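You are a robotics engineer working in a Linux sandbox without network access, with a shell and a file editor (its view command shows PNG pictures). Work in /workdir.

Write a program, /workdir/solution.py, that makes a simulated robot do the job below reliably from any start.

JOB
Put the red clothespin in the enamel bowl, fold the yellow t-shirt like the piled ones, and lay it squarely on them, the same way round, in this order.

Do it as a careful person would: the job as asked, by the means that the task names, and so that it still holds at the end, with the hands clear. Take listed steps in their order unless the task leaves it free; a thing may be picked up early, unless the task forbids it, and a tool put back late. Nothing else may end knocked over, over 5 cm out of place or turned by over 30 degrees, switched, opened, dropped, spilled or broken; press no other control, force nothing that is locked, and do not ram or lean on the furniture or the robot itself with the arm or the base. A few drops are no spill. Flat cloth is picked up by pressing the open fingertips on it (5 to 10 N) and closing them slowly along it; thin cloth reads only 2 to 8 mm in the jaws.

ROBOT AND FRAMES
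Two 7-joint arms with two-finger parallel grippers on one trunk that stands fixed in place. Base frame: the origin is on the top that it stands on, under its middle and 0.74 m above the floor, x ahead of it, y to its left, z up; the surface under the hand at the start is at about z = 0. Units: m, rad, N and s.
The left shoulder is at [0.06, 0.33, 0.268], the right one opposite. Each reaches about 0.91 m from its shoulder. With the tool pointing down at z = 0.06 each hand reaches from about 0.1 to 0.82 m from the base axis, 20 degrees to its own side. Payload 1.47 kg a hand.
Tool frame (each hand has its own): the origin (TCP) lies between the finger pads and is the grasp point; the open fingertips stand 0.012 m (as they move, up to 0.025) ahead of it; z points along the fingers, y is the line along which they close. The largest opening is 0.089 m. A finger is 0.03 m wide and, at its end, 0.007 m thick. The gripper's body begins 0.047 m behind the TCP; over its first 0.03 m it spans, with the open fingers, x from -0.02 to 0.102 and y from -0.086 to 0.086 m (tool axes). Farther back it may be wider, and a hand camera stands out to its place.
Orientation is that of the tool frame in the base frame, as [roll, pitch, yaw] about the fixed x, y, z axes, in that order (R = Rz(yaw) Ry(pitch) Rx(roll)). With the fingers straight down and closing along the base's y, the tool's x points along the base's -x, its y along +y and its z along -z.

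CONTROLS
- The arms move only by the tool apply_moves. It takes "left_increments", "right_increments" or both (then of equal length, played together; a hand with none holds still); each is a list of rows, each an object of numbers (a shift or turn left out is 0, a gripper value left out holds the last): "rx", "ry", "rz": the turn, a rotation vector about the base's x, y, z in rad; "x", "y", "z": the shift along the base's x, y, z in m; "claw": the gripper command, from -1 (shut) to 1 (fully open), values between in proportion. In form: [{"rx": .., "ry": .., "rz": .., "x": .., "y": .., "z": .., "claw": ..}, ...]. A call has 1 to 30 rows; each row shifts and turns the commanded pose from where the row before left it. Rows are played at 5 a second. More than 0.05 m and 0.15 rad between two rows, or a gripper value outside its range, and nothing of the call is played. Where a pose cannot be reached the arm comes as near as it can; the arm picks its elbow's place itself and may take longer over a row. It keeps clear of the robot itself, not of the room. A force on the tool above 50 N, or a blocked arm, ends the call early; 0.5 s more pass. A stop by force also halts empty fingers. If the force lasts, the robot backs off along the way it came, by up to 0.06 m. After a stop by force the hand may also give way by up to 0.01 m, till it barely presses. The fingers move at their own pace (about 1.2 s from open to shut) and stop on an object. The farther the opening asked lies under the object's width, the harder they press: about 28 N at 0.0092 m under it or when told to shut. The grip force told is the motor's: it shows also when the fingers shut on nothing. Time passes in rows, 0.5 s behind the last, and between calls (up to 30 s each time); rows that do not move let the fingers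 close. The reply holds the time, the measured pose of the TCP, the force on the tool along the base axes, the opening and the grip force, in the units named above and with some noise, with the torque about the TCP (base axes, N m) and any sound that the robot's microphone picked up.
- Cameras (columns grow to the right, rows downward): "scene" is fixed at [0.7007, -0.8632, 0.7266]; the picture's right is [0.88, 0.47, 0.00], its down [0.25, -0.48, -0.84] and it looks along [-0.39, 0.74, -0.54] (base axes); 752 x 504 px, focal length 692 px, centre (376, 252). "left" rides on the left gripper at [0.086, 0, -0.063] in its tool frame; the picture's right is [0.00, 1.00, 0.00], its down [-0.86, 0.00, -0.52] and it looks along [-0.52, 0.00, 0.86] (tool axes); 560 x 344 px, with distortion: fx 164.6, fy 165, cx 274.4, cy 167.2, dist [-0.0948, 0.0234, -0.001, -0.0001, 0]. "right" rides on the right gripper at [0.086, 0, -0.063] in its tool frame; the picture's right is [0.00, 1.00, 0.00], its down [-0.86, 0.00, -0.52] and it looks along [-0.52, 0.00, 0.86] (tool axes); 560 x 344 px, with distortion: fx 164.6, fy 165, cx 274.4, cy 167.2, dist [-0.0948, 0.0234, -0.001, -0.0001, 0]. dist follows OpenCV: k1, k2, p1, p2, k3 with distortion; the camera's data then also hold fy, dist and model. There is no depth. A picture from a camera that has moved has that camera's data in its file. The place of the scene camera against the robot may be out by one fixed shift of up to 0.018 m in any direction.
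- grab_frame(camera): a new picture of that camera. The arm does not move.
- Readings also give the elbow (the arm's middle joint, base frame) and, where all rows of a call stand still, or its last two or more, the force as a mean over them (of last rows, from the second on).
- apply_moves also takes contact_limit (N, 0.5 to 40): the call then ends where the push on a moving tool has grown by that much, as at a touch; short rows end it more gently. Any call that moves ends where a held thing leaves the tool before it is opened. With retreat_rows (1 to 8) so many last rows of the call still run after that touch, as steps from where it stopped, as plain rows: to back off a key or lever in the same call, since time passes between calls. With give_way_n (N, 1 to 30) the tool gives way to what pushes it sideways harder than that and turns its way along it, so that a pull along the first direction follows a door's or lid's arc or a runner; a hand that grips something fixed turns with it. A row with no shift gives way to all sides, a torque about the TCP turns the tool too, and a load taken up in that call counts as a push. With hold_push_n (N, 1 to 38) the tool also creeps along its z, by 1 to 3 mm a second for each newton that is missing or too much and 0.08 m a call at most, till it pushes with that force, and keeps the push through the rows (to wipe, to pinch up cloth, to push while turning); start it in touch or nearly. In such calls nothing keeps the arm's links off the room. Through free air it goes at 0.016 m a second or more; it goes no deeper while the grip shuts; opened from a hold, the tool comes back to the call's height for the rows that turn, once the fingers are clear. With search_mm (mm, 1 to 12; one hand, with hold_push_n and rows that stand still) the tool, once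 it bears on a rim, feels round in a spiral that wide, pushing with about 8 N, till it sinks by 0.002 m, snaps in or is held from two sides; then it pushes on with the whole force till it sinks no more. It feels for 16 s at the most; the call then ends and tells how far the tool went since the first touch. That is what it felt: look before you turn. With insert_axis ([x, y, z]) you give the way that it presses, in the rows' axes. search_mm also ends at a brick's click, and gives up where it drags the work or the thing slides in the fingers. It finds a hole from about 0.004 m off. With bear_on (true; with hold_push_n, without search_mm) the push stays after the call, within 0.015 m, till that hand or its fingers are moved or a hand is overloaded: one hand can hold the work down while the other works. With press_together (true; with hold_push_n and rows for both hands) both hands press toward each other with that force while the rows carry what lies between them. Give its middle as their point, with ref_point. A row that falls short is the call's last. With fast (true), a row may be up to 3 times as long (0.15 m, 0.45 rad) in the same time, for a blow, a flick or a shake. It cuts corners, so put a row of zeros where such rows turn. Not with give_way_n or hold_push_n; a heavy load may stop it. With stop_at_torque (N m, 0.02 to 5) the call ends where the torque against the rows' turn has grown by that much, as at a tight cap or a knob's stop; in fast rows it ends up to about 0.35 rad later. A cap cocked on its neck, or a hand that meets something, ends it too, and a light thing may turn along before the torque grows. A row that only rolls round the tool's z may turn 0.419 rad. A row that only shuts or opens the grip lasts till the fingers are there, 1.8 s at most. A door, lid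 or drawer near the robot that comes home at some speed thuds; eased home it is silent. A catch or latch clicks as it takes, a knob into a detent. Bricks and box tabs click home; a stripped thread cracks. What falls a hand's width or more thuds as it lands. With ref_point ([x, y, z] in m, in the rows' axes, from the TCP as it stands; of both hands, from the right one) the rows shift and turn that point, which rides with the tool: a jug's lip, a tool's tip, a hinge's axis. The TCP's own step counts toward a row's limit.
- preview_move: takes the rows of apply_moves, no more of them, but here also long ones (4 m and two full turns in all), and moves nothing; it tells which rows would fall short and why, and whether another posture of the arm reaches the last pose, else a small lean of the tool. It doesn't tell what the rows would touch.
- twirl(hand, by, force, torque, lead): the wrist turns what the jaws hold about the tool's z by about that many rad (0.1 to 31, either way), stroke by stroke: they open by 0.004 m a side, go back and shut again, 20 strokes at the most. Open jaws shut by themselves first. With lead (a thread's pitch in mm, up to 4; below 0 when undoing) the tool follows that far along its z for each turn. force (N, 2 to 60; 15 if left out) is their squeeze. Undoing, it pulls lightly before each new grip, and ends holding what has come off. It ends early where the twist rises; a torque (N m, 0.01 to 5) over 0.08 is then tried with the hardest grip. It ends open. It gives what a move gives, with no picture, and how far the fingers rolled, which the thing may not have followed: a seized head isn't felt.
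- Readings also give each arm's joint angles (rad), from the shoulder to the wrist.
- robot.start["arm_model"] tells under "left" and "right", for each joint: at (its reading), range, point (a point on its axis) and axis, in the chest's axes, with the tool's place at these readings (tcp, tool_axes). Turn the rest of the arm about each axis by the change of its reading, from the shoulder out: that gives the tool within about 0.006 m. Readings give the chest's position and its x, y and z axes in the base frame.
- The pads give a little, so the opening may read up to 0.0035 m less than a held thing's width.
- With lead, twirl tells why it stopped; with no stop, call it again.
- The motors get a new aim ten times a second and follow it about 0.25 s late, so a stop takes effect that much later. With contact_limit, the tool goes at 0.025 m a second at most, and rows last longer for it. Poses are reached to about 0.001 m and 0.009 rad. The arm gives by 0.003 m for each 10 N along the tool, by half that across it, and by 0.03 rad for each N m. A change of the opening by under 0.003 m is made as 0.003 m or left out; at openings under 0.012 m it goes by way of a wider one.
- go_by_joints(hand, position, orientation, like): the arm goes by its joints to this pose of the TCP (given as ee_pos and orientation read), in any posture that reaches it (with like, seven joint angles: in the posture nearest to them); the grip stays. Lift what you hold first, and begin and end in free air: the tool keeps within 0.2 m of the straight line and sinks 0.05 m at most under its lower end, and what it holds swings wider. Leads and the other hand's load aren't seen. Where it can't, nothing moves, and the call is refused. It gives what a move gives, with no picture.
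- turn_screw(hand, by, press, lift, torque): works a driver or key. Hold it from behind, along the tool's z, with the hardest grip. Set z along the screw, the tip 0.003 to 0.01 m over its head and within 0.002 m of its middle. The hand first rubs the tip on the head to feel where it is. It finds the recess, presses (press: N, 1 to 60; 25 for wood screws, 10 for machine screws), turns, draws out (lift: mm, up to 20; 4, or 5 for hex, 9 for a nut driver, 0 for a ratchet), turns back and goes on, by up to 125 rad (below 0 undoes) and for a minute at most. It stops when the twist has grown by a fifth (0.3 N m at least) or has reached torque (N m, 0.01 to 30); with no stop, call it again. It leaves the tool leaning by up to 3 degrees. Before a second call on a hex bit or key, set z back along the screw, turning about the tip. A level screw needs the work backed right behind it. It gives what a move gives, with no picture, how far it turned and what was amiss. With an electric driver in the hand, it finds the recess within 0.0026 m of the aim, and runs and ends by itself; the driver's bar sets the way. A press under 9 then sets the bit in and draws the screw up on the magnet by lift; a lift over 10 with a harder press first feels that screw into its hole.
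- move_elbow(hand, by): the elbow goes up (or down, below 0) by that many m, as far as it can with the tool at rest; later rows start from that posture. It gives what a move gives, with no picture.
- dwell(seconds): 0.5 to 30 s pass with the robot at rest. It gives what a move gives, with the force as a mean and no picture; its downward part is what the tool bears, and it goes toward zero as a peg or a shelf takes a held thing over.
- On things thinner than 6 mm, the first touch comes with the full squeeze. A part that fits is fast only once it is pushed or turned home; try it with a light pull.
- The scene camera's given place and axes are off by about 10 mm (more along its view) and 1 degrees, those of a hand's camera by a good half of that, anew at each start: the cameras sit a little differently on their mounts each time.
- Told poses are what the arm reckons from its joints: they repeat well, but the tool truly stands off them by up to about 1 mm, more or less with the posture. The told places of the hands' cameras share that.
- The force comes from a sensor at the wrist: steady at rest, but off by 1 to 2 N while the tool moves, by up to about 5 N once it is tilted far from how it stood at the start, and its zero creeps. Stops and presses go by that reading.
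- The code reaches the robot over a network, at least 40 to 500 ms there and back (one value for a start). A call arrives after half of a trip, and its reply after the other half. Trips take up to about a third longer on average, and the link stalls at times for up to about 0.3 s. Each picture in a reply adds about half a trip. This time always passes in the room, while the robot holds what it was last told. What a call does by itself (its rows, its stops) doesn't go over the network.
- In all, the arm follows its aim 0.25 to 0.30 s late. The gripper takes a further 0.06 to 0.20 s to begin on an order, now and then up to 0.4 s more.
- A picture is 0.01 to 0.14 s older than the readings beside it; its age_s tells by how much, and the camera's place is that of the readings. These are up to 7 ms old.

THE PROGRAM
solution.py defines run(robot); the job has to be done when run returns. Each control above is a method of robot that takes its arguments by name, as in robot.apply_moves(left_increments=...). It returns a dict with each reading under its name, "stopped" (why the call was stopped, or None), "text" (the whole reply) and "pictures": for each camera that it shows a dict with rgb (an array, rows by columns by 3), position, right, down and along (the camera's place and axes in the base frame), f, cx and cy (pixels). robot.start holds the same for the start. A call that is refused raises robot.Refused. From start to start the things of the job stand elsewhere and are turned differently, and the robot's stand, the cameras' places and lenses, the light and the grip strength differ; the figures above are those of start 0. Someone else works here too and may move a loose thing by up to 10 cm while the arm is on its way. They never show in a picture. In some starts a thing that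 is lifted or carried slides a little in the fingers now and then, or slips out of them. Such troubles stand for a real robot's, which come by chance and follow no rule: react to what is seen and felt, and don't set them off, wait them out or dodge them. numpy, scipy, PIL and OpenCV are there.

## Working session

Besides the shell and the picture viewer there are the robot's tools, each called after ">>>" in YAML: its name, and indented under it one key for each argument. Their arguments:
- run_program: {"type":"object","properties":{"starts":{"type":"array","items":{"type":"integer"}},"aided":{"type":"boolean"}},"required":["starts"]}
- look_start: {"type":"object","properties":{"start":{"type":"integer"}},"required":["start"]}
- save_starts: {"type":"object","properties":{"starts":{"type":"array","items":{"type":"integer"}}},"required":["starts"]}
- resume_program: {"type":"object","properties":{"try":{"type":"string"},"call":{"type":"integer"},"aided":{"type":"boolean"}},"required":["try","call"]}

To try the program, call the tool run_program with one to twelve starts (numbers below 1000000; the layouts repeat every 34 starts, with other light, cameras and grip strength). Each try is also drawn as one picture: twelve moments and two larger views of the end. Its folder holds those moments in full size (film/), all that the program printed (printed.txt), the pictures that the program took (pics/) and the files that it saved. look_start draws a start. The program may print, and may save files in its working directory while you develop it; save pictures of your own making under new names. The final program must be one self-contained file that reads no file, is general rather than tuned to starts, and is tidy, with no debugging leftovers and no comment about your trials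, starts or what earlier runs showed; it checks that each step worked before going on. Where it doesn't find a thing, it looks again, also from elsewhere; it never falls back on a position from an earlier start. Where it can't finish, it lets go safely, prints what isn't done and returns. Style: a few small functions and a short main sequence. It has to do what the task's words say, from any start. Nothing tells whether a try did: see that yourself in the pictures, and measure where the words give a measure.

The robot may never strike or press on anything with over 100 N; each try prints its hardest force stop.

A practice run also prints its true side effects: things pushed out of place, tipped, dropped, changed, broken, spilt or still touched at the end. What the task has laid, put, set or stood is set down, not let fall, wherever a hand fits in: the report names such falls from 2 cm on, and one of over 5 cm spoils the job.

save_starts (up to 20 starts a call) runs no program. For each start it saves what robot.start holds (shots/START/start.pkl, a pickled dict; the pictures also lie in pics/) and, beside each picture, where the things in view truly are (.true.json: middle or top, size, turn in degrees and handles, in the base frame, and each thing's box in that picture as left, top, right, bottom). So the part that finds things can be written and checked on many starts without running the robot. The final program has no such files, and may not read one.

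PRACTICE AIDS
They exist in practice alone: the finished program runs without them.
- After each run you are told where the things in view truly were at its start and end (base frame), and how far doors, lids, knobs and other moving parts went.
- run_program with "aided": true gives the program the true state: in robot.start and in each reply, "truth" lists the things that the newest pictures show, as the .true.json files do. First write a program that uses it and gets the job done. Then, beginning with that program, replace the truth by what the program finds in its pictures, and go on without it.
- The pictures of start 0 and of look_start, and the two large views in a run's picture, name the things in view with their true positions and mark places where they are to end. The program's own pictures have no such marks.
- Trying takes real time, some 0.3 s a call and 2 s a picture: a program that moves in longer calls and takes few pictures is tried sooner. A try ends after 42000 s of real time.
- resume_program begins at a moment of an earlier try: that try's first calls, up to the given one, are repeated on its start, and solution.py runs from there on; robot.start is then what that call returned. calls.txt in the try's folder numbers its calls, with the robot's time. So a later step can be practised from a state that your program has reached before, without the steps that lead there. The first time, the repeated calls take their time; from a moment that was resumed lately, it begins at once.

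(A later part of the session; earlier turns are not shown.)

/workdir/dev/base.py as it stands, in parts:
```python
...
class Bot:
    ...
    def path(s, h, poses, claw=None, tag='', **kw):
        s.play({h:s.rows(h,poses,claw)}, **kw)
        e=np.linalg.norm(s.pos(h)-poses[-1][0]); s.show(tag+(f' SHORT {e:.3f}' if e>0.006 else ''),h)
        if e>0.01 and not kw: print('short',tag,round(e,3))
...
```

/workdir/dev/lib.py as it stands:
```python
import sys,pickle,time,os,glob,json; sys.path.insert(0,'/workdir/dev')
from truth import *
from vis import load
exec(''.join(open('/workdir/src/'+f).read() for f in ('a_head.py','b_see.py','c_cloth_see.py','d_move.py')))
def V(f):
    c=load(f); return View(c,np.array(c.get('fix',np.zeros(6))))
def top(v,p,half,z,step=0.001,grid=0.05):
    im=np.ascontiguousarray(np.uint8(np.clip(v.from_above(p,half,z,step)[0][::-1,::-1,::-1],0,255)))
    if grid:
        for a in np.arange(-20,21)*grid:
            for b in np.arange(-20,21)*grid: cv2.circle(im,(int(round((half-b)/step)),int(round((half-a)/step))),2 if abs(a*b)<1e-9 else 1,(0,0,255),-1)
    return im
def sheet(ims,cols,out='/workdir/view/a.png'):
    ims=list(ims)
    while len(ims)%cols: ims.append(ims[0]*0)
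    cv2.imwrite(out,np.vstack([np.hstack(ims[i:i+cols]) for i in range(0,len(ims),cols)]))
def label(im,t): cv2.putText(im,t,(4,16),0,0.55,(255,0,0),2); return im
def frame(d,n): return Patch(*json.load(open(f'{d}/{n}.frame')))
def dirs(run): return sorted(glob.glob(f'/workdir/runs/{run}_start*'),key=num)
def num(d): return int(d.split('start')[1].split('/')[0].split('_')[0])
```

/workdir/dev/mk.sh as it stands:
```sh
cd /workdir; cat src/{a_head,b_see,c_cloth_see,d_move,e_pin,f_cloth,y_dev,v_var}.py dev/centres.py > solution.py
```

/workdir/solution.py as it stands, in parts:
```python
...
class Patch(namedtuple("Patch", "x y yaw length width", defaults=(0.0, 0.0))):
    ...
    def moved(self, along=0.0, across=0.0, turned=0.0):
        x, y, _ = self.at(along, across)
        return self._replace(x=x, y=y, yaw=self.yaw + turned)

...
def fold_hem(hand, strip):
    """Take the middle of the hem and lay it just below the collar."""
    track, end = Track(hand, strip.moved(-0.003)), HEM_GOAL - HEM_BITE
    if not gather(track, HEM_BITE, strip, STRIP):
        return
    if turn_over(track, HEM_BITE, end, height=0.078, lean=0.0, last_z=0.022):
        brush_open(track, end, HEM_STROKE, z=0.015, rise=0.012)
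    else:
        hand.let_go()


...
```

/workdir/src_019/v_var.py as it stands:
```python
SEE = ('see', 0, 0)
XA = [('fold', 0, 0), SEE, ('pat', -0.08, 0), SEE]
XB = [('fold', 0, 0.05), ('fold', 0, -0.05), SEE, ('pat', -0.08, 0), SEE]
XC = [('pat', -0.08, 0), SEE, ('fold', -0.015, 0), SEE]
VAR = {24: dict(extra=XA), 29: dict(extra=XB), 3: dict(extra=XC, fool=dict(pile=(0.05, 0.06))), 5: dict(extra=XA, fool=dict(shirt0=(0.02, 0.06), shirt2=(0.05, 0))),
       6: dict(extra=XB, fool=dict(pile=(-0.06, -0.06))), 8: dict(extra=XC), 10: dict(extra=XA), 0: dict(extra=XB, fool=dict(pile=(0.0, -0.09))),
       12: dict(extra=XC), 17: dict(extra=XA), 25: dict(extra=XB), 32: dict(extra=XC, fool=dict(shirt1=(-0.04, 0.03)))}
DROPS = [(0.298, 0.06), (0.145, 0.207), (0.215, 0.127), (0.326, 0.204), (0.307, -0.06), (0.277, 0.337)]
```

View /workdir/view/a.png

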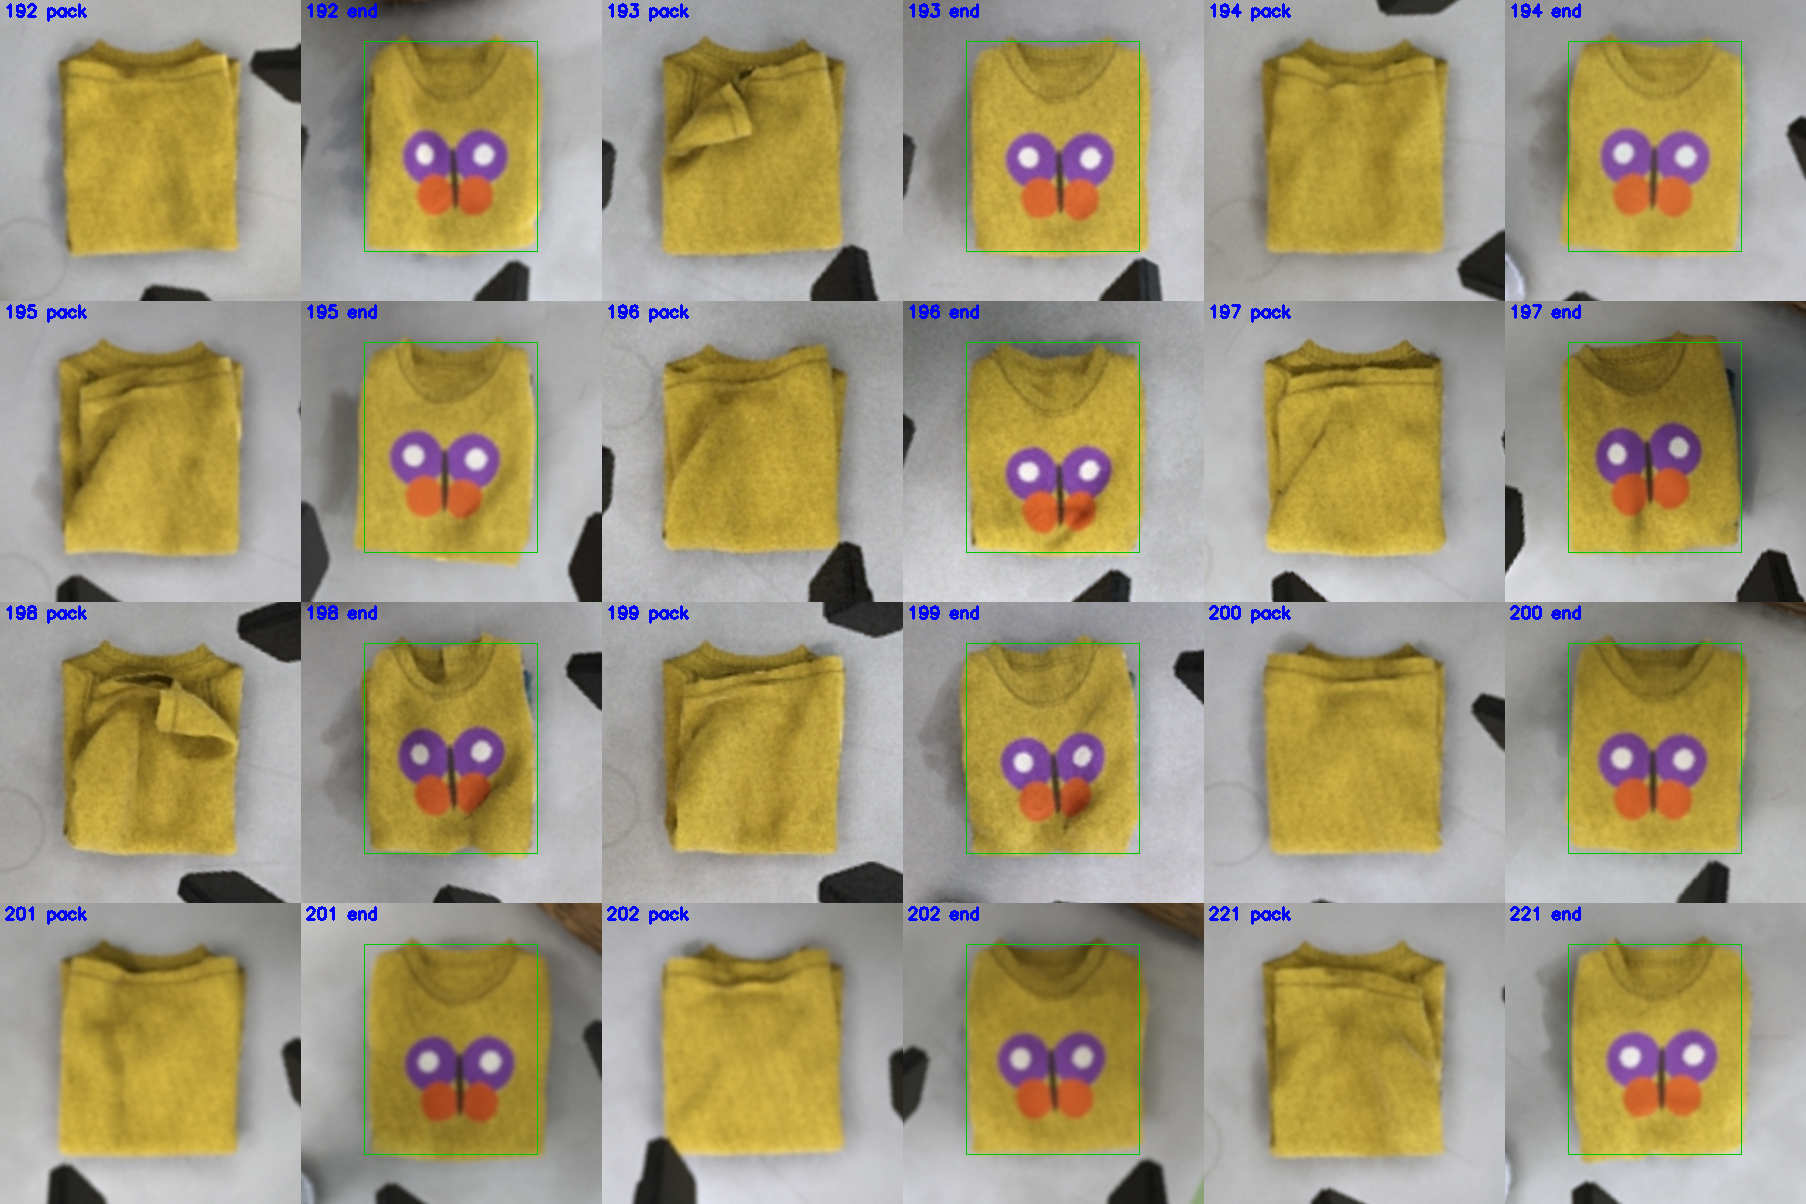

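```bash
cd /workdir; cmp solution.py final_042.py && echo final; ls runs/043_start198/film | tr '\n' ' '; ls runs/042_start187/pics | grep png | tail -7 | tr '\n' ' '; echo; ls runs/027_start142/pics | grep png | tail -7 | tr '\n' ' '; cat > /tmp/v.py <<'EOF'
exec(open('/workdir/dev/lib.py').read())
ims=[]
for d in ('042_start187','027_start142'):
    for f in sorted(glob.glob(f'runs/{d}/pics/*_right.png'))[-3:]: ims.append(label(cv2.resize(cv2.imread(f),(420,258)),d[-3:]+' '+f[-13:-10]))
sheet(ims,3,'/workdir/view/b.png')
print(cv2.imread('runs/043_start198/film.png').shape,[cv2.imread(f).shape for f in sorted(glob.glob('runs/043_start198/film/*'))[-3:]])
EOF
python3 /tmp/v.py
```

```text
final
00_0s.png 01_15s.png 02_35s.png 03_55s.png 04_72s.png 05_90s.png 06_118s.png 07_142s.png 08_171s.png 09_201s.png 10_241s.png 11_280s.png 073_right.png 084_right.png 087_right.png 089_right.png 091_right.png 094_right.png 101_right.png 
068_right.png 071_right.png 082_right.png 085_right.png 087_right.png 090_right.png 092_right.png (1000, 1280, 3) [(400, 640, 3), (400, 640, 3), (400, 640, 3)]
```

View /workdir/view/b.png

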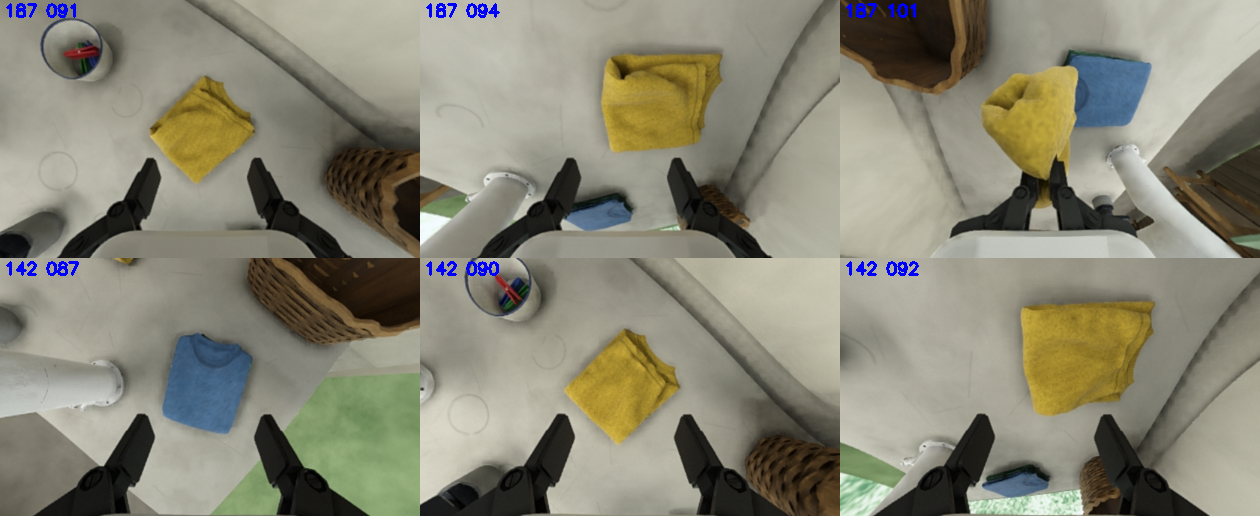

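View /workdir/runs/043_start198/film.png

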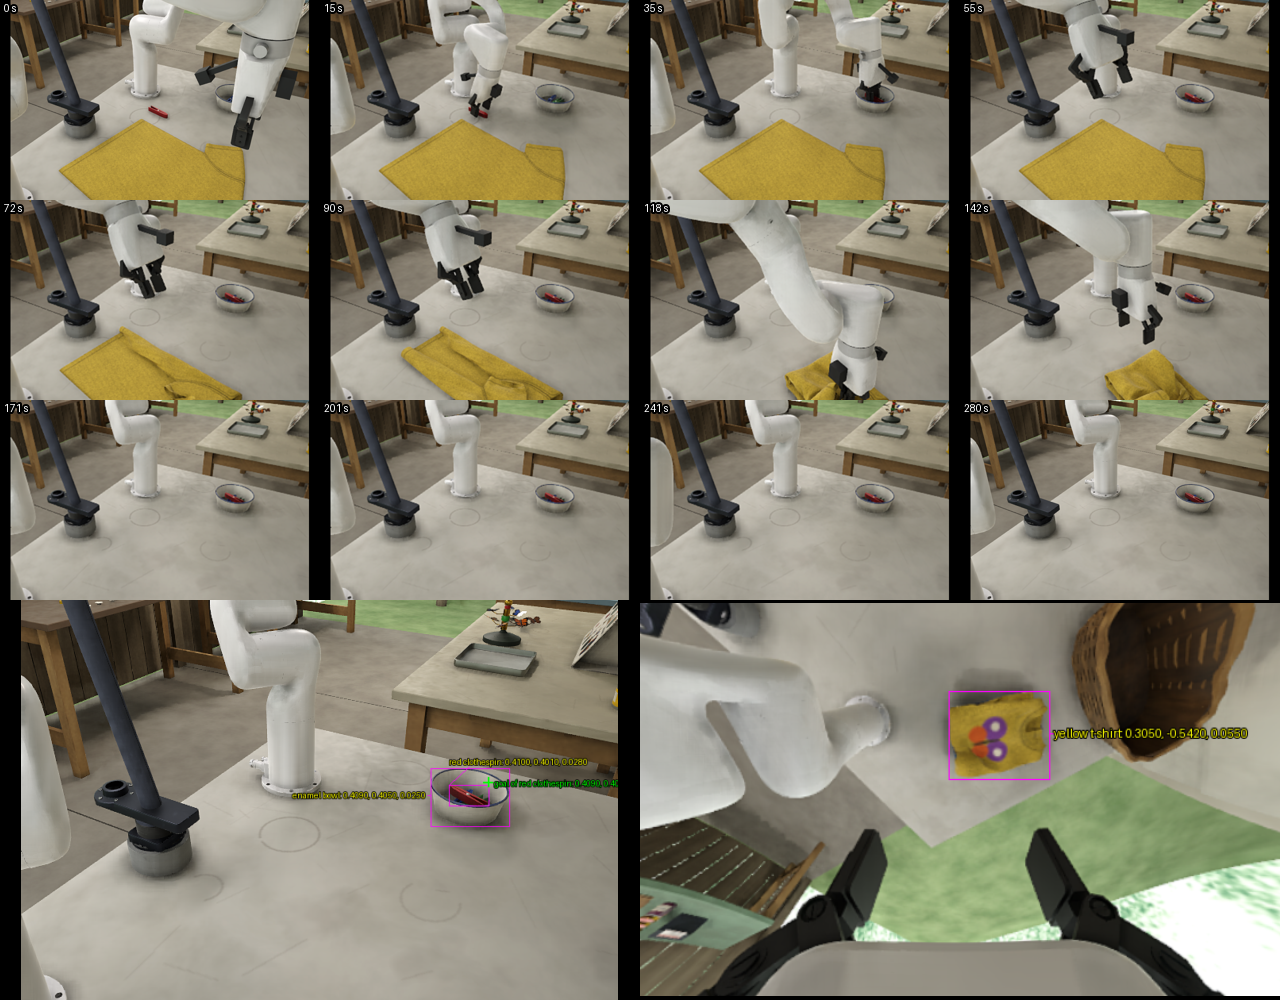

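```bash
cd /workdir; bash dev/mk.sh; sed -i 's/Track(hand, strip.moved(-0.003)), HEM_GOAL/Track(hand, strip.moved(-0.003, 0.012)), HEM_GOAL/' solution.py; grep -c "strip.moved(-0.003, 0.012)" solution.py; python3 -c "import ast;ast.parse(open('solution.py').read())"; cat src/v_var.py
```

```text
1
VAR = {}
DROPS = []
```

>>> run_program:
  starts: [203,204,205,206,207,208,209,210,211,212,213,214]
  aided: true

```text
start 203: the program ran to its end; ended at 230 s after 127 calls; force stops 0; side effects: none; picture: runs/044_start203/film.png
truly, at the start (base frame, m): red clothespin middle [0.393, 0.09, 0.008], turned 132.0 degrees; enamel bowl middle [0.624, 0.195, 0.025], turned -29.0 degrees; yellow t-shirt middle [0.406, -0.204, 0.002], its own corners (two of the hem, then the upper outer ends) [[0.181, -0.379, 0.002], [0.169, -0.046, 0.002], [0.512, 0.053, 0.003], [0.53, -0.452, 0.003]], the middle of its top edge [0.609, -0.196, 0.002], 100% lying open; folded blue t-shirt middle [0.299, -0.571, 0.031], turned -77.0 degrees
truly, at the end (base frame, m): red clothespin middle [0.623, 0.194, 0.028], turned 56.0 degrees; enamel bowl middle [0.624, 0.195, 0.025], turned -29.0 degrees; yellow t-shirt middle [0.283, -0.574, 0.053], its own corners (two of the hem, then the upper outer ends) [[0.358, -0.522, 0.052], [0.366, -0.604, 0.05], [0.305, -0.526, 0.058], [0.323, -0.61, 0.054]], the middle of its top edge [0.398, -0.547, 0.043], 28% lying open
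pack z39 | e0 3 1 210 185 176 0 z99 | e1 -2 2 217 183 176 0 z84 | e2 -2 2 217 188 186 0 z81 | e3 -2 1 218 188 186 -2 z81 | off 10 | e4 -2 2 217 188 184 0 z75 | e5 -2 2 217 188 184 0 z75 | The t-shirt lies within 0.9 cm of the pile's size and edges.

start 204: the program ran to its end; ended at 256 s after 124 calls; force stops 0; side effects: none; picture: runs/044_start204/film.png
truly, at the start (base frame, m): red clothespin middle [0.172, 0.15, 0.008], turned -156.0 degrees; enamel bowl middle [0.337, 0.245, 0.025], turned -138.0 degrees; yellow t-shirt middle [0.467, -0.192, 0.002], its own corners (two of the hem, then the upper outer ends) [[0.426, -0.475, 0.002], [0.186, -0.243, 0.002], [0.365, 0.066, 0.003], [0.728, -0.285, 0.003]], the middle of its top edge [0.608, -0.046, 0.002], 100% lying open; blue clothespin middle [0.345, 0.236, 0.012], turned -130.0 degrees; green clothespin middle [0.329, 0.253, 0.012], turned 38.0 degrees
truly, at the end (base frame, m): red clothespin middle [0.335, 0.244, 0.028], turned -50.0 degrees; enamel bowl middle [0.337, 0.245, 0.025], turned -138.0 degrees; yellow t-shirt middle [0.767, -0.483, 0.054], its own corners (two of the hem, then the upper outer ends) [[0.761, -0.388, 0.047], [0.847, -0.446, 0.049], [0.752, -0.426, 0.052], [0.821, -0.473, 0.056]], the middle of its top edge [0.823, -0.37, 0.048], 29% lying open; green clothespin middle [0.329, 0.253, 0.012], turned 38.0 degrees; blue clothespin middle [0.345, 0.236, 0.012], turned -130.0 degrees
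pack z44 | e0 8 -9 213 181 165 -4 z95 | e1 3 -9 218 180 164 -3 z87 | e2 4 -1 221 181 176 0 z89 | e3 4 -2 222 182 172 -1 z89 | off 4 | e4 4 -3 223 181 176 1 z77 | e5 4 -3 223 181 176 1 z77 | The t-shirt lies within 1.1 cm of the pile's size and edges.

start 205: the program ran to its end; ended at 239 s after 130 calls; force stops 0; side effects: none; picture: runs/044_start205/film.png
truly, at the start (base frame, m): red clothespin middle [0.185, 0.067, 0.008], turned 64.0 degrees; enamel bowl middle [0.482, 0.233, 0.025], turned -23.0 degrees; yellow t-shirt middle [0.414, -0.188, 0.002], its own corners (two of the hem, then the upper outer ends) [[0.183, -0.355, 0.002], [0.182, -0.022, 0.002], [0.529, 0.065, 0.003], [0.529, -0.44, 0.003]], the middle of its top edge [0.617, -0.188, 0.002], 100% lying open; green clothespin middle [0.477, 0.222, 0.012], turned 153.0 degrees; blue clothespin middle [0.487, 0.244, 0.012], turned -15.0 degrees
truly, at the end (base frame, m): red clothespin middle [0.487, 0.23, 0.028], turned 61.0 degrees; enamel bowl middle [0.482, 0.233, 0.025], turned -23.0 degrees; yellow t-shirt middle [0.253, -0.64, 0.055], its own corners (two of the hem, then the upper outer ends) [[0.301, -0.564, 0.044], [0.331, -0.648, 0.055], [0.263, -0.59, 0.057], [0.289, -0.623, 0.049]], the middle of its top edge [0.355, -0.575, 0.049], 29% lying open; folded blue t-shirt middle [0.264, -0.63, 0.031], turned -58.0 degrees
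pack z42 | e0 14 0 200 173 156 -2 z105 | e1 0 3 217 173 156 0 z83 | e2 1 -3 219 181 176 0 z81 | e3 1 -3 219 181 178 0 z81 | off 4 | e4 -1 -1 223 178 176 -2 z76 | e5 -1 -1 223 177 176 -2 z76 | The t-shirt lies within 1.3 cm of the pile's size and edges.

start 206: the program ran to its end; ended at 267 s after 145 calls; force stops 0; side effects: none; picture: runs/044_start206/film.png
truly, at the start (base frame, m): red clothespin middle [0.092, 0.059, 0.008], turned -16.0 degrees; enamel bowl middle [0.356, 0.246, 0.025], turned 114.0 degrees; yellow t-shirt middle [0.491, -0.13, 0.002], its own corners (two of the hem, then the upper outer ends) [[0.462, -0.414, 0.002], [0.213, -0.193, 0.002], [0.377, 0.123, 0.003], [0.756, -0.211, 0.003]], the middle of its top edge [0.625, 0.022, 0.002], 100% lying open; green clothespin middle [0.367, 0.251, 0.012], turned -70.0 degrees; blue clothespin middle [0.345, 0.241, 0.012], turned 122.0 degrees
truly, at the end (base frame, m): red clothespin middle [0.35, 0.24, 0.028], turned -150.0 degrees; enamel bowl middle [0.356, 0.246, 0.025], turned 114.0 degrees; yellow t-shirt middle [0.749, -0.486, 0.054], its own corners (two of the hem, then the upper outer ends) [[0.785, -0.378, 0.05], [0.821, -0.458, 0.05], [0.746, -0.442, 0.057], [0.789, -0.475, 0.048]], the middle of its top edge [0.824, -0.401, 0.053], 27% lying open; blue clothespin middle [0.345, 0.241, 0.012], turned 122.0 degrees
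pack z50 | e0 11 -4 206 180 138 0 z94 | e1 3 1 210 178 134 3 z87 | e2 4 3 210 181 161 4 z81 | shoulder -1.0 | e3 4 2 211 181 167 4 z80 | e4 4 5 213 183 171 6 z80 | off 18 | e5 5 4 213 181 167 6 z79 | off 16 | e6 2 4 217 179 167 4 z75 | e7 2 3 216 179 167 3 z75 | The t-shirt lies within 1.3 cm of the pile's size and edges.

start 207: the program ran to its end; ended at 216 s after 122 calls; force stops 0; side effects: none; picture: runs/044_start207/film.png
truly, at the start (base frame, m): red clothespin middle [0.13, 0.105, 0.008], turned 12.0 degrees; enamel bowl middle [0.416, 0.168, 0.025], turned 100.0 degrees; yellow t-shirt middle [0.419, -0.236, 0.002], its own corners (two of the hem, then the upper outer ends) [[0.181, -0.394, 0.002], [0.194, -0.061, 0.002], [0.543, 0.011, 0.003], [0.524, -0.493, 0.003]], the middle of its top edge [0.622, -0.244, 0.002], 100% lying open; green clothespin middle [0.427, 0.17, 0.012], turned -84.0 degrees; blue clothespin middle [0.404, 0.166, 0.012], turned 108.0 degrees; folded blue t-shirt middle [0.249, -0.647, 0.031], turned -63.0 degrees; folded green t-shirt middle [0.262, -0.653, 0.01], turned -66.0 degrees
truly, at the end (base frame, m): red clothespin middle [0.413, 0.167, 0.028], turned 8.0 degrees; enamel bowl middle [0.416, 0.168, 0.025], turned 100.0 degrees; yellow t-shirt middle [0.241, -0.65, 0.054], its own corners (two of the hem, then the upper outer ends) [[0.294, -0.564, 0.055], [0.306, -0.659, 0.055], [0.258, -0.596, 0.051], [0.283, -0.677, 0.047]], the middle of its top edge [0.349, -0.593, 0.047], 29% lying open
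pack z54 | e0 10 0 210 186 178 2 z98 | e1 7 0 215 183 180 0 z93 | e2 7 0 215 183 180 0 z93 | off 3 | e3 6 2 217 183 180 0 z79 | e4 6 2 217 183 180 0 z79 | The t-shirt lies within 1.1 cm of the pile's size and edges.

start 208: the program ran to its end; ended at 228 s after 119 calls; force stops 0; side effects: none; picture: runs/044_start208/film.png
truly, at the start (base frame, m): red clothespin middle [0.335, 0.115, 0.008], turned -173.0 degrees; enamel bowl middle [0.593, 0.186, 0.025], turned -38.0 degrees; yellow t-shirt middle [0.403, -0.184, 0.002], its own corners (two of the hem, then the upper outer ends) [[0.18, -0.362, 0.002], [0.163, -0.029, 0.002], [0.505, 0.074, 0.003], [0.53, -0.43, 0.003]], the middle of its top edge [0.606, -0.173, 0.002], 100% lying open; green clothespin middle [0.586, 0.176, 0.012], turned 138.0 degrees; blue clothespin middle [0.6, 0.195, 0.012], turned -30.0 degrees
truly, at the end (base frame, m): red clothespin middle [0.591, 0.186, 0.028], turned -133.0 degrees; enamel bowl middle [0.593, 0.186, 0.025], turned -38.0 degrees; yellow t-shirt middle [0.271, -0.606, 0.053], its own corners (two of the hem, then the upper outer ends) [[0.38, -0.579, 0.048], [0.331, -0.685, 0.055], [0.316, -0.577, 0.054], [0.277, -0.657, 0.051]], the middle of its top edge [0.382, -0.648, 0.043], 29% lying open
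pack z50 | e0 23 3 188 186 184 -3 z101 | e1 10 3 214 187 184 -3 z84 | e2 10 3 214 187 184 -3 z84 | off 14 | e3 8 3 218 186 184 -3 z77 | e4 8 3 218 186 184 -3 z77 | The t-shirt lies within 1.7 cm of the pile's size and edges.

start 209: the program ran to its end; ended at 220 s after 118 calls; force stops 0; side effects: none; picture: runs/044_start209/film.png
truly, at the start (base frame, m): red clothespin middle [0.309, 0.223, 0.008], turned -106.0 degrees; enamel bowl middle [0.451, 0.196, 0.025], turned 34.0 degrees; yellow t-shirt middle [0.387, -0.156, 0.002], its own corners (two of the hem, then the upper outer ends) [[0.15, -0.315, 0.002], [0.161, 0.018, 0.002], [0.51, 0.092, 0.003], [0.494, -0.412, 0.003]], the middle of its top edge [0.59, -0.163, 0.002], 100% lying open; blue clothespin middle [0.444, 0.206, 0.012], turned 42.0 degrees; green clothespin middle [0.457, 0.186, 0.012], turned -150.0 degrees
truly, at the end (base frame, m): red clothespin middle [0.451, 0.196, 0.028], turned -59.0 degrees; enamel bowl middle [0.451, 0.196, 0.025], turned 34.0 degrees; yellow t-shirt middle [0.345, -0.64, 0.054], its own corners (two of the hem, then the upper outer ends) [[0.397, -0.58, 0.048], [0.434, -0.664, 0.051], [0.369, -0.59, 0.061], [0.397, -0.663, 0.049]], the middle of its top edge [0.458, -0.604, 0.043], 29% lying open
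pack z38 | e0 11 -3 208 182 174 1 z99 | e1 3 -3 217 183 172 4 z85 | e2 3 -8 216 189 188 2 z83 | e3 3 -8 216 189 188 2 z83 | off 14 | e4 2 -8 220 187 188 1 z76 | e5 2 -8 220 187 188 1 z76 | The t-shirt lies within 1.4 cm of the pile's size and edges.

start 210: the program ran to its end; ended at 272 s after 132 calls; force stops 0; side effects: none; picture: runs/044_start210/film.png
truly, at the start (base frame, m): red clothespin middle [0.049, 0.111, 0.008], turned -111.0 degrees; enamel bowl middle [0.425, 0.279, 0.025], turned 1.0 degrees; yellow t-shirt middle [0.361, -0.081, 0.002], its own corners (two of the hem, then the upper outer ends) [[0.125, -0.241, 0.002], [0.135, 0.092, 0.002], [0.483, 0.168, 0.003], [0.468, -0.337, 0.003]], the middle of its top edge [0.564, -0.087, 0.002], 100% lying open; green clothespin middle [0.425, 0.267, 0.012], turned 177.0 degrees; blue clothespin middle [0.424, 0.291, 0.012], turned 9.0 degrees
truly, at the end (base frame, m): red clothespin middle [0.422, 0.272, 0.028], turned 85.0 degrees; enamel bowl middle [0.425, 0.279, 0.025], turned 1.0 degrees; yellow t-shirt middle [0.225, -0.554, 0.055], its own corners (two of the hem, then the upper outer ends) [[0.286, -0.478, 0.051], [0.252, -0.565, 0.05], [0.243, -0.505, 0.059], [0.283, -0.563, 0.05]], the middle of its top edge [0.33, -0.498, 0.043], 28% lying open; folded blue t-shirt middle [0.242, -0.55, 0.031], turned -67.0 degrees; folded green t-shirt middle [0.255, -0.553, 0.01], turned -69.0 degrees
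pack z61 | e0 16 -1 193 176 162 2 z122 | e1 -2 0 214 178 170 0 z94 | e2 -2 7 214 182 177 4 z92 | e3 -2 7 215 182 175 4 z92 | off 18 | e4 1 5 215 181 178 0 z90 | off 6 | e5 -1 6 219 179 178 0 z86 | e6 -1 6 219 179 176 0 z86 | The t-shirt lies within 0.9 cm of the pile's size and edges.

start 211: the program ran to its end; ended at 202 s after 116 calls; force stops 0; side effects: none; picture: runs/044_start211/film.png
truly, at the start (base frame, m): red clothespin middle [0.454, 0.047, 0.008], turned 144.0 degrees; enamel bowl middle [0.615, 0.199, 0.025], turned 74.0 degrees; yellow t-shirt middle [0.399, -0.247, 0.002], its own corners (two of the hem, then the upper outer ends) [[0.178, -0.427, 0.002], [0.158, -0.095, 0.002], [0.498, 0.011, 0.003], [0.53, -0.491, 0.003]], the middle of its top edge [0.601, -0.234, 0.002], 100% lying open; blue clothespin middle [0.603, 0.203, 0.012], turned 82.0 degrees; green clothespin middle [0.626, 0.196, 0.012], turned -110.0 degrees
truly, at the end (base frame, m): red clothespin middle [0.614, 0.198, 0.028], turned 159.0 degrees; enamel bowl middle [0.615, 0.199, 0.025], turned 74.0 degrees; yellow t-shirt middle [0.271, -0.611, 0.054], its own corners (two of the hem, then the upper outer ends) [[0.353, -0.549, 0.053], [0.357, -0.659, 0.057], [0.301, -0.561, 0.054], [0.301, -0.623, 0.046]], the middle of its top edge [0.39, -0.596, 0.043], 27% lying open; folded blue t-shirt middle [0.287, -0.61, 0.031], turned -85.0 degrees
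pack z52 | e0 6 1 204 185 186 0 z105 | e1 -1 1 215 185 186 0 z91 | e2 -1 1 215 185 186 0 z91 | off 5 | e3 -1 1 218 185 186 1 z78 | e4 -2 1 218 185 186 1 z78 | The t-shirt lies within 0.8 cm of the pile's size and edges.

start 212: the program ran to its end; ended at 251 s after 137 calls; force stops 0; side effects: none; picture: runs/044_start212/film.png
truly, at the start (base frame, m): red clothespin middle [0.298, 0.06, 0.008], turned 136.0 degrees; enamel bowl middle [0.366, 0.363, 0.025], turned 109.0 degrees; yellow t-shirt middle [0.413, -0.206, 0.002], its own corners (two of the hem, then the upper outer ends) [[0.193, -0.387, 0.002], [0.171, -0.055, 0.002], [0.51, 0.054, 0.003], [0.545, -0.45, 0.003]], the middle of its top edge [0.615, -0.192, 0.002], 100% lying open; green clothespin middle [0.378, 0.367, 0.012], turned -75.0 degrees; blue clothespin middle [0.355, 0.359, 0.012], turned 117.0 degrees
truly, at the end (base frame, m): red clothespin middle [0.364, 0.364, 0.028], turned -165.0 degrees; enamel bowl middle [0.366, 0.363, 0.025], turned 109.0 degrees; yellow t-shirt middle [0.275, -0.632, 0.053], its own corners (two of the hem, then the upper outer ends) [[0.316, -0.538, 0.056], [0.319, -0.647, 0.049], [0.293, -0.576, 0.054], [0.326, -0.647, 0.056]], the middle of its top edge [0.377, -0.573, 0.043], 29% lying open; folded blue t-shirt middle [0.292, -0.624, 0.031], turned -62.0 degrees
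pack z50 | e0 7 1 211 186 169 4 z101 | e1 -8 -2 213 188 154 0 z83 | e2 -7 3 214 192 177 4 z82 | e3 -7 3 214 192 177 4 z82 | off 21 | e4 -4 0 213 192 176 0 z81 | off 8 | e5 -5 2 217 189 178 2 z79 | e6 -5 2 217 189 178 2 z79 | The t-shirt lies within 1.1 cm of the pile's size and edges.

start 213: the program ran to its end; ended at 223 s after 123 calls; force stops 0; side effects: none; picture: runs/044_start213/film.png
truly, at the start (base frame, m): red clothespin middle [0.289, 0.16, 0.008], turned -47.0 degrees; enamel bowl middle [0.5, 0.397, 0.025], turned -100.0 degrees; yellow t-shirt middle [0.438, -0.101, 0.002], its own corners (two of the hem, then the upper outer ends) [[0.205, -0.265, 0.002], [0.209, 0.068, 0.002], [0.556, 0.15, 0.003], [0.55, -0.355, 0.003]], the middle of its top edge [0.641, -0.104, 0.002], 100% lying open; green clothespin middle [0.488, 0.399, 0.012], turned 76.0 degrees; blue clothespin middle [0.512, 0.395, 0.012], turned -92.0 degrees
truly, at the end (base frame, m): red clothespin middle [0.501, 0.394, 0.028], turned -16.0 degrees; enamel bowl middle [0.5, 0.397, 0.025], turned -100.0 degrees; yellow t-shirt middle [0.279, -0.483, 0.053], its own corners (two of the hem, then the upper outer ends) [[0.379, -0.458, 0.05], [0.32, -0.55, 0.056], [0.327, -0.454, 0.053], [0.3, -0.535, 0.056]], the middle of its top edge [0.391, -0.511, 0.052], 29% lying open; folded blue t-shirt middle [0.291, -0.481, 0.031], turned -104.0 degrees; folded green t-shirt middle [0.299, -0.493, 0.01], turned -106.0 degrees
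pack z40 | e0 7 -4 216 185 170 1 z95 | e1 1 -4 216 185 168 -1 z84 | e2 2 -6 216 190 186 -1 z84 | e3 2 -6 216 190 186 -1 z84 | off 9 | e4 1 -6 219 188 186 0 z76 | e5 1 -6 219 188 188 0 z76 | The t-shirt lies within 1.1 cm of the pile's size and edges.

start 214: the program ran to its end; ended at 227 s after 124 calls; force stops 0; side effects: none; picture: runs/044_start214/film.png
truly, at the start (base frame, m): red clothespin middle [0.145, 0.207, 0.008], turned -177.0 degrees; enamel bowl middle [0.5, 0.143, 0.025], turned -88.0 degrees; yellow t-shirt middle [0.431, -0.179, 0.002], its own corners (two of the hem, then the upper outer ends) [[0.162, -0.274, 0.002], [0.255, 0.045, 0.002], [0.611, 0.032, 0.003], [0.471, -0.453, 0.003]], the middle of its top edge [0.626, -0.235, 0.002], 100% lying open; green clothespin middle [0.488, 0.142, 0.012], turned 88.0 degrees; blue clothespin middle [0.512, 0.143, 0.012], turned -80.0 degrees
truly, at the end (base frame, m): red clothespin middle [0.495, 0.145, 0.028], turned -3.0 degrees; enamel bowl middle [0.5, 0.143, 0.025], turned -88.0 degrees; yellow t-shirt middle [0.313, -0.629, 0.054], its own corners (two of the hem, then the upper outer ends) [[0.416, -0.63, 0.052], [0.329, -0.667, 0.047], [0.371, -0.612, 0.059], [0.346, -0.657, 0.047]], the middle of its top edge [0.418, -0.681, 0.045], 28% lying open
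pack z57 | e0 9 -1 206 181 160 0 z103 | e1 -5 2 212 181 164 2 z86 | e2 -6 3 212 186 178 1 z86 | e3 -6 3 212 186 178 0 z86 | off 11 | e4 -7 4 215 183 180 0 z77 | e5 -7 4 215 183 180 0 z77 | The t-shirt lies within 0.9 cm of the pile's size and edges.
```

```bash
cd /workdir; cp final_042.py solution.py; cat > /tmp/v.py <<'EOF'
exec(open('/workdir/dev/lib.py').read())
ims=[]
for d in dirs('044'):
    if not os.path.exists(d+'/final.png'): continue
    ims+=[label(top(V(d+'/pack.png'),frame(d,'pack'),0.14,0.012,0.001,grid=0)[:281,:281].copy(),f'{num(d)} pack'),top(V(f'{d}/final.png'),frame(d,'pile'),0.14,0.054,0.001,grid=0)[:281,:281].copy()]
sheet(ims,6)
EOF
python3 /tmp/v.py
```

```text
(no output)
```

View /workdir/view/a.png

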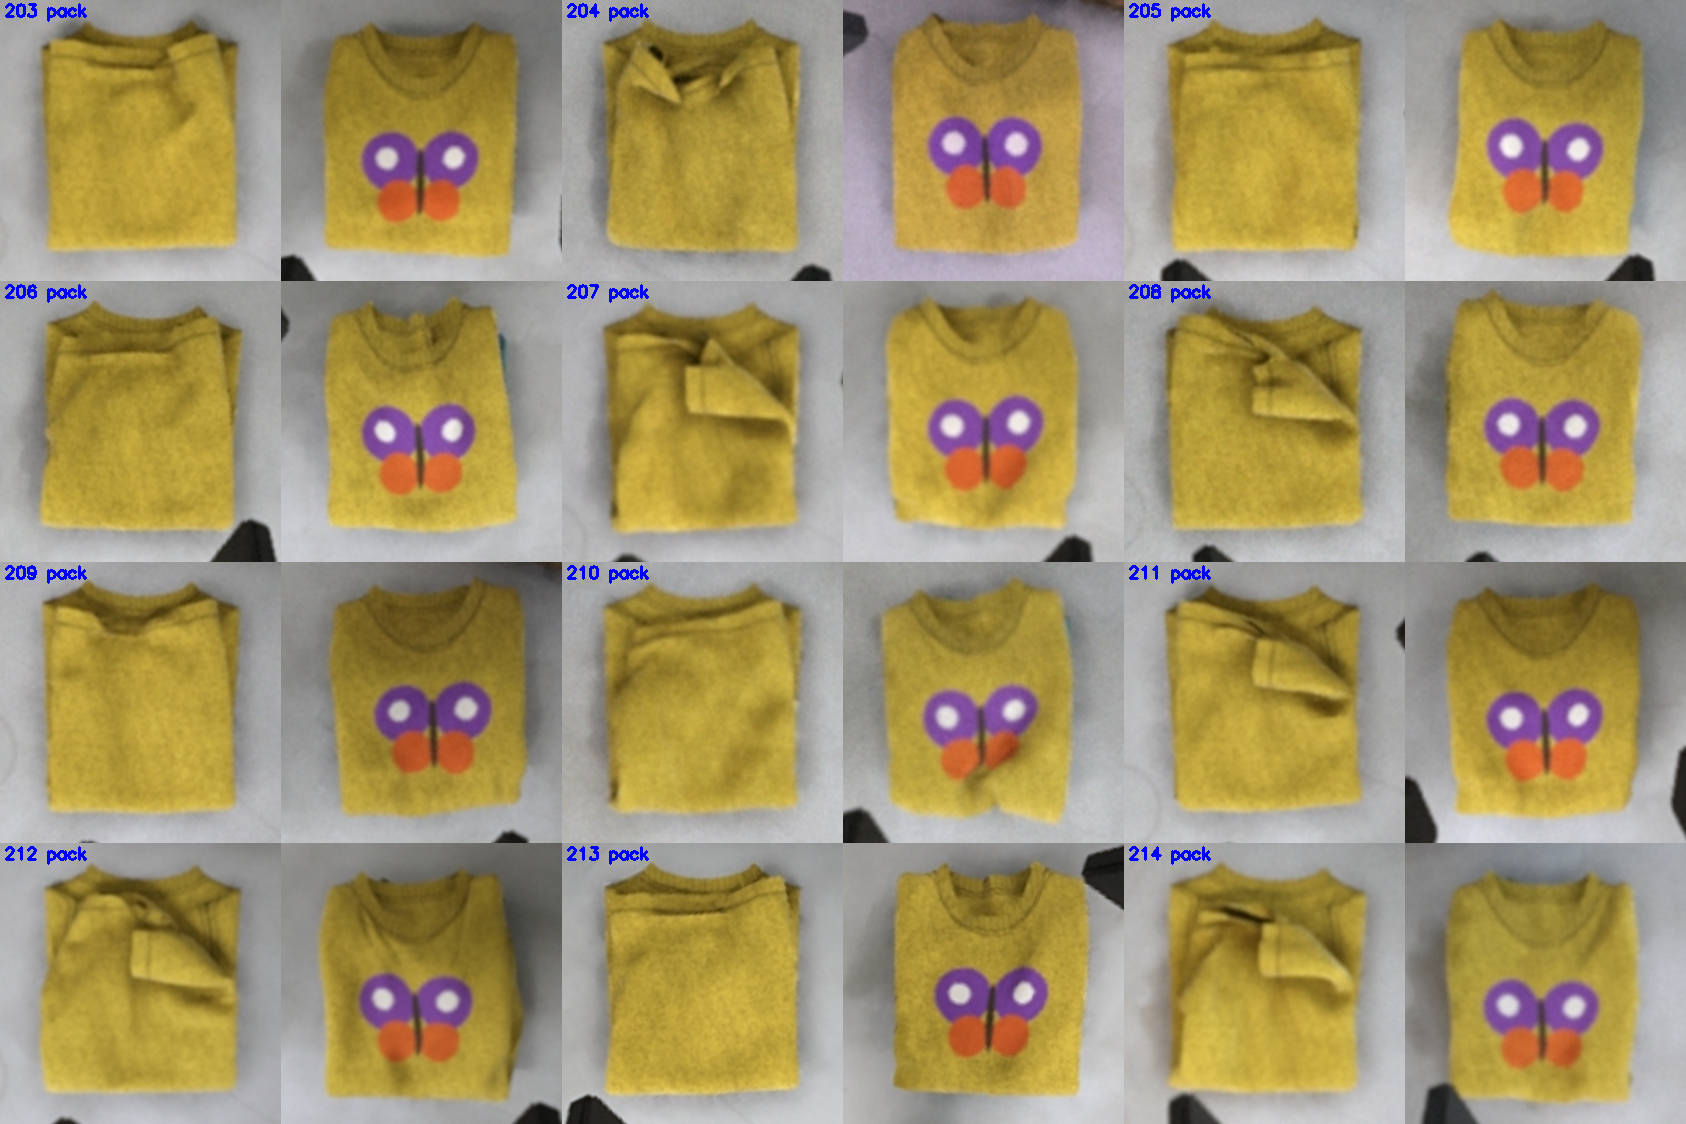

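```bash
cd /workdir; cmp solution.py final_042.py && cmp solution.py runs/043_start202/solution.py && cmp solution.py runs/042_start180/solution.py && echo "solution.py is the file that ran in 042 and 043"; grep -nE "dev_|DEV|open\(|imread|imwrite|pickle|truth" solution.py; awk 'length>120' solution.py | wc -l; wc -l solution.py; python3 -c "import solution; print(callable(solution.run))"; cat runs/04[23]_start*/printed.txt | grep -c "lies within"; cat runs/04[23]_start*/printed.txt | grep -c "Not done"
```

```text
solution.py is the file that ran in 042 and 043
679:def brush_open(track, start, length, z, rise):
724:        brush_open(track, end, HEM_STROKE, z=0.015, rise=0.012)
810:    brush_open(track, last, pile.length / 2 + 0.03 - last, z=PILE_TOP + 0.018, rise=0.02)
0
945 solution.py
True
23
0
```

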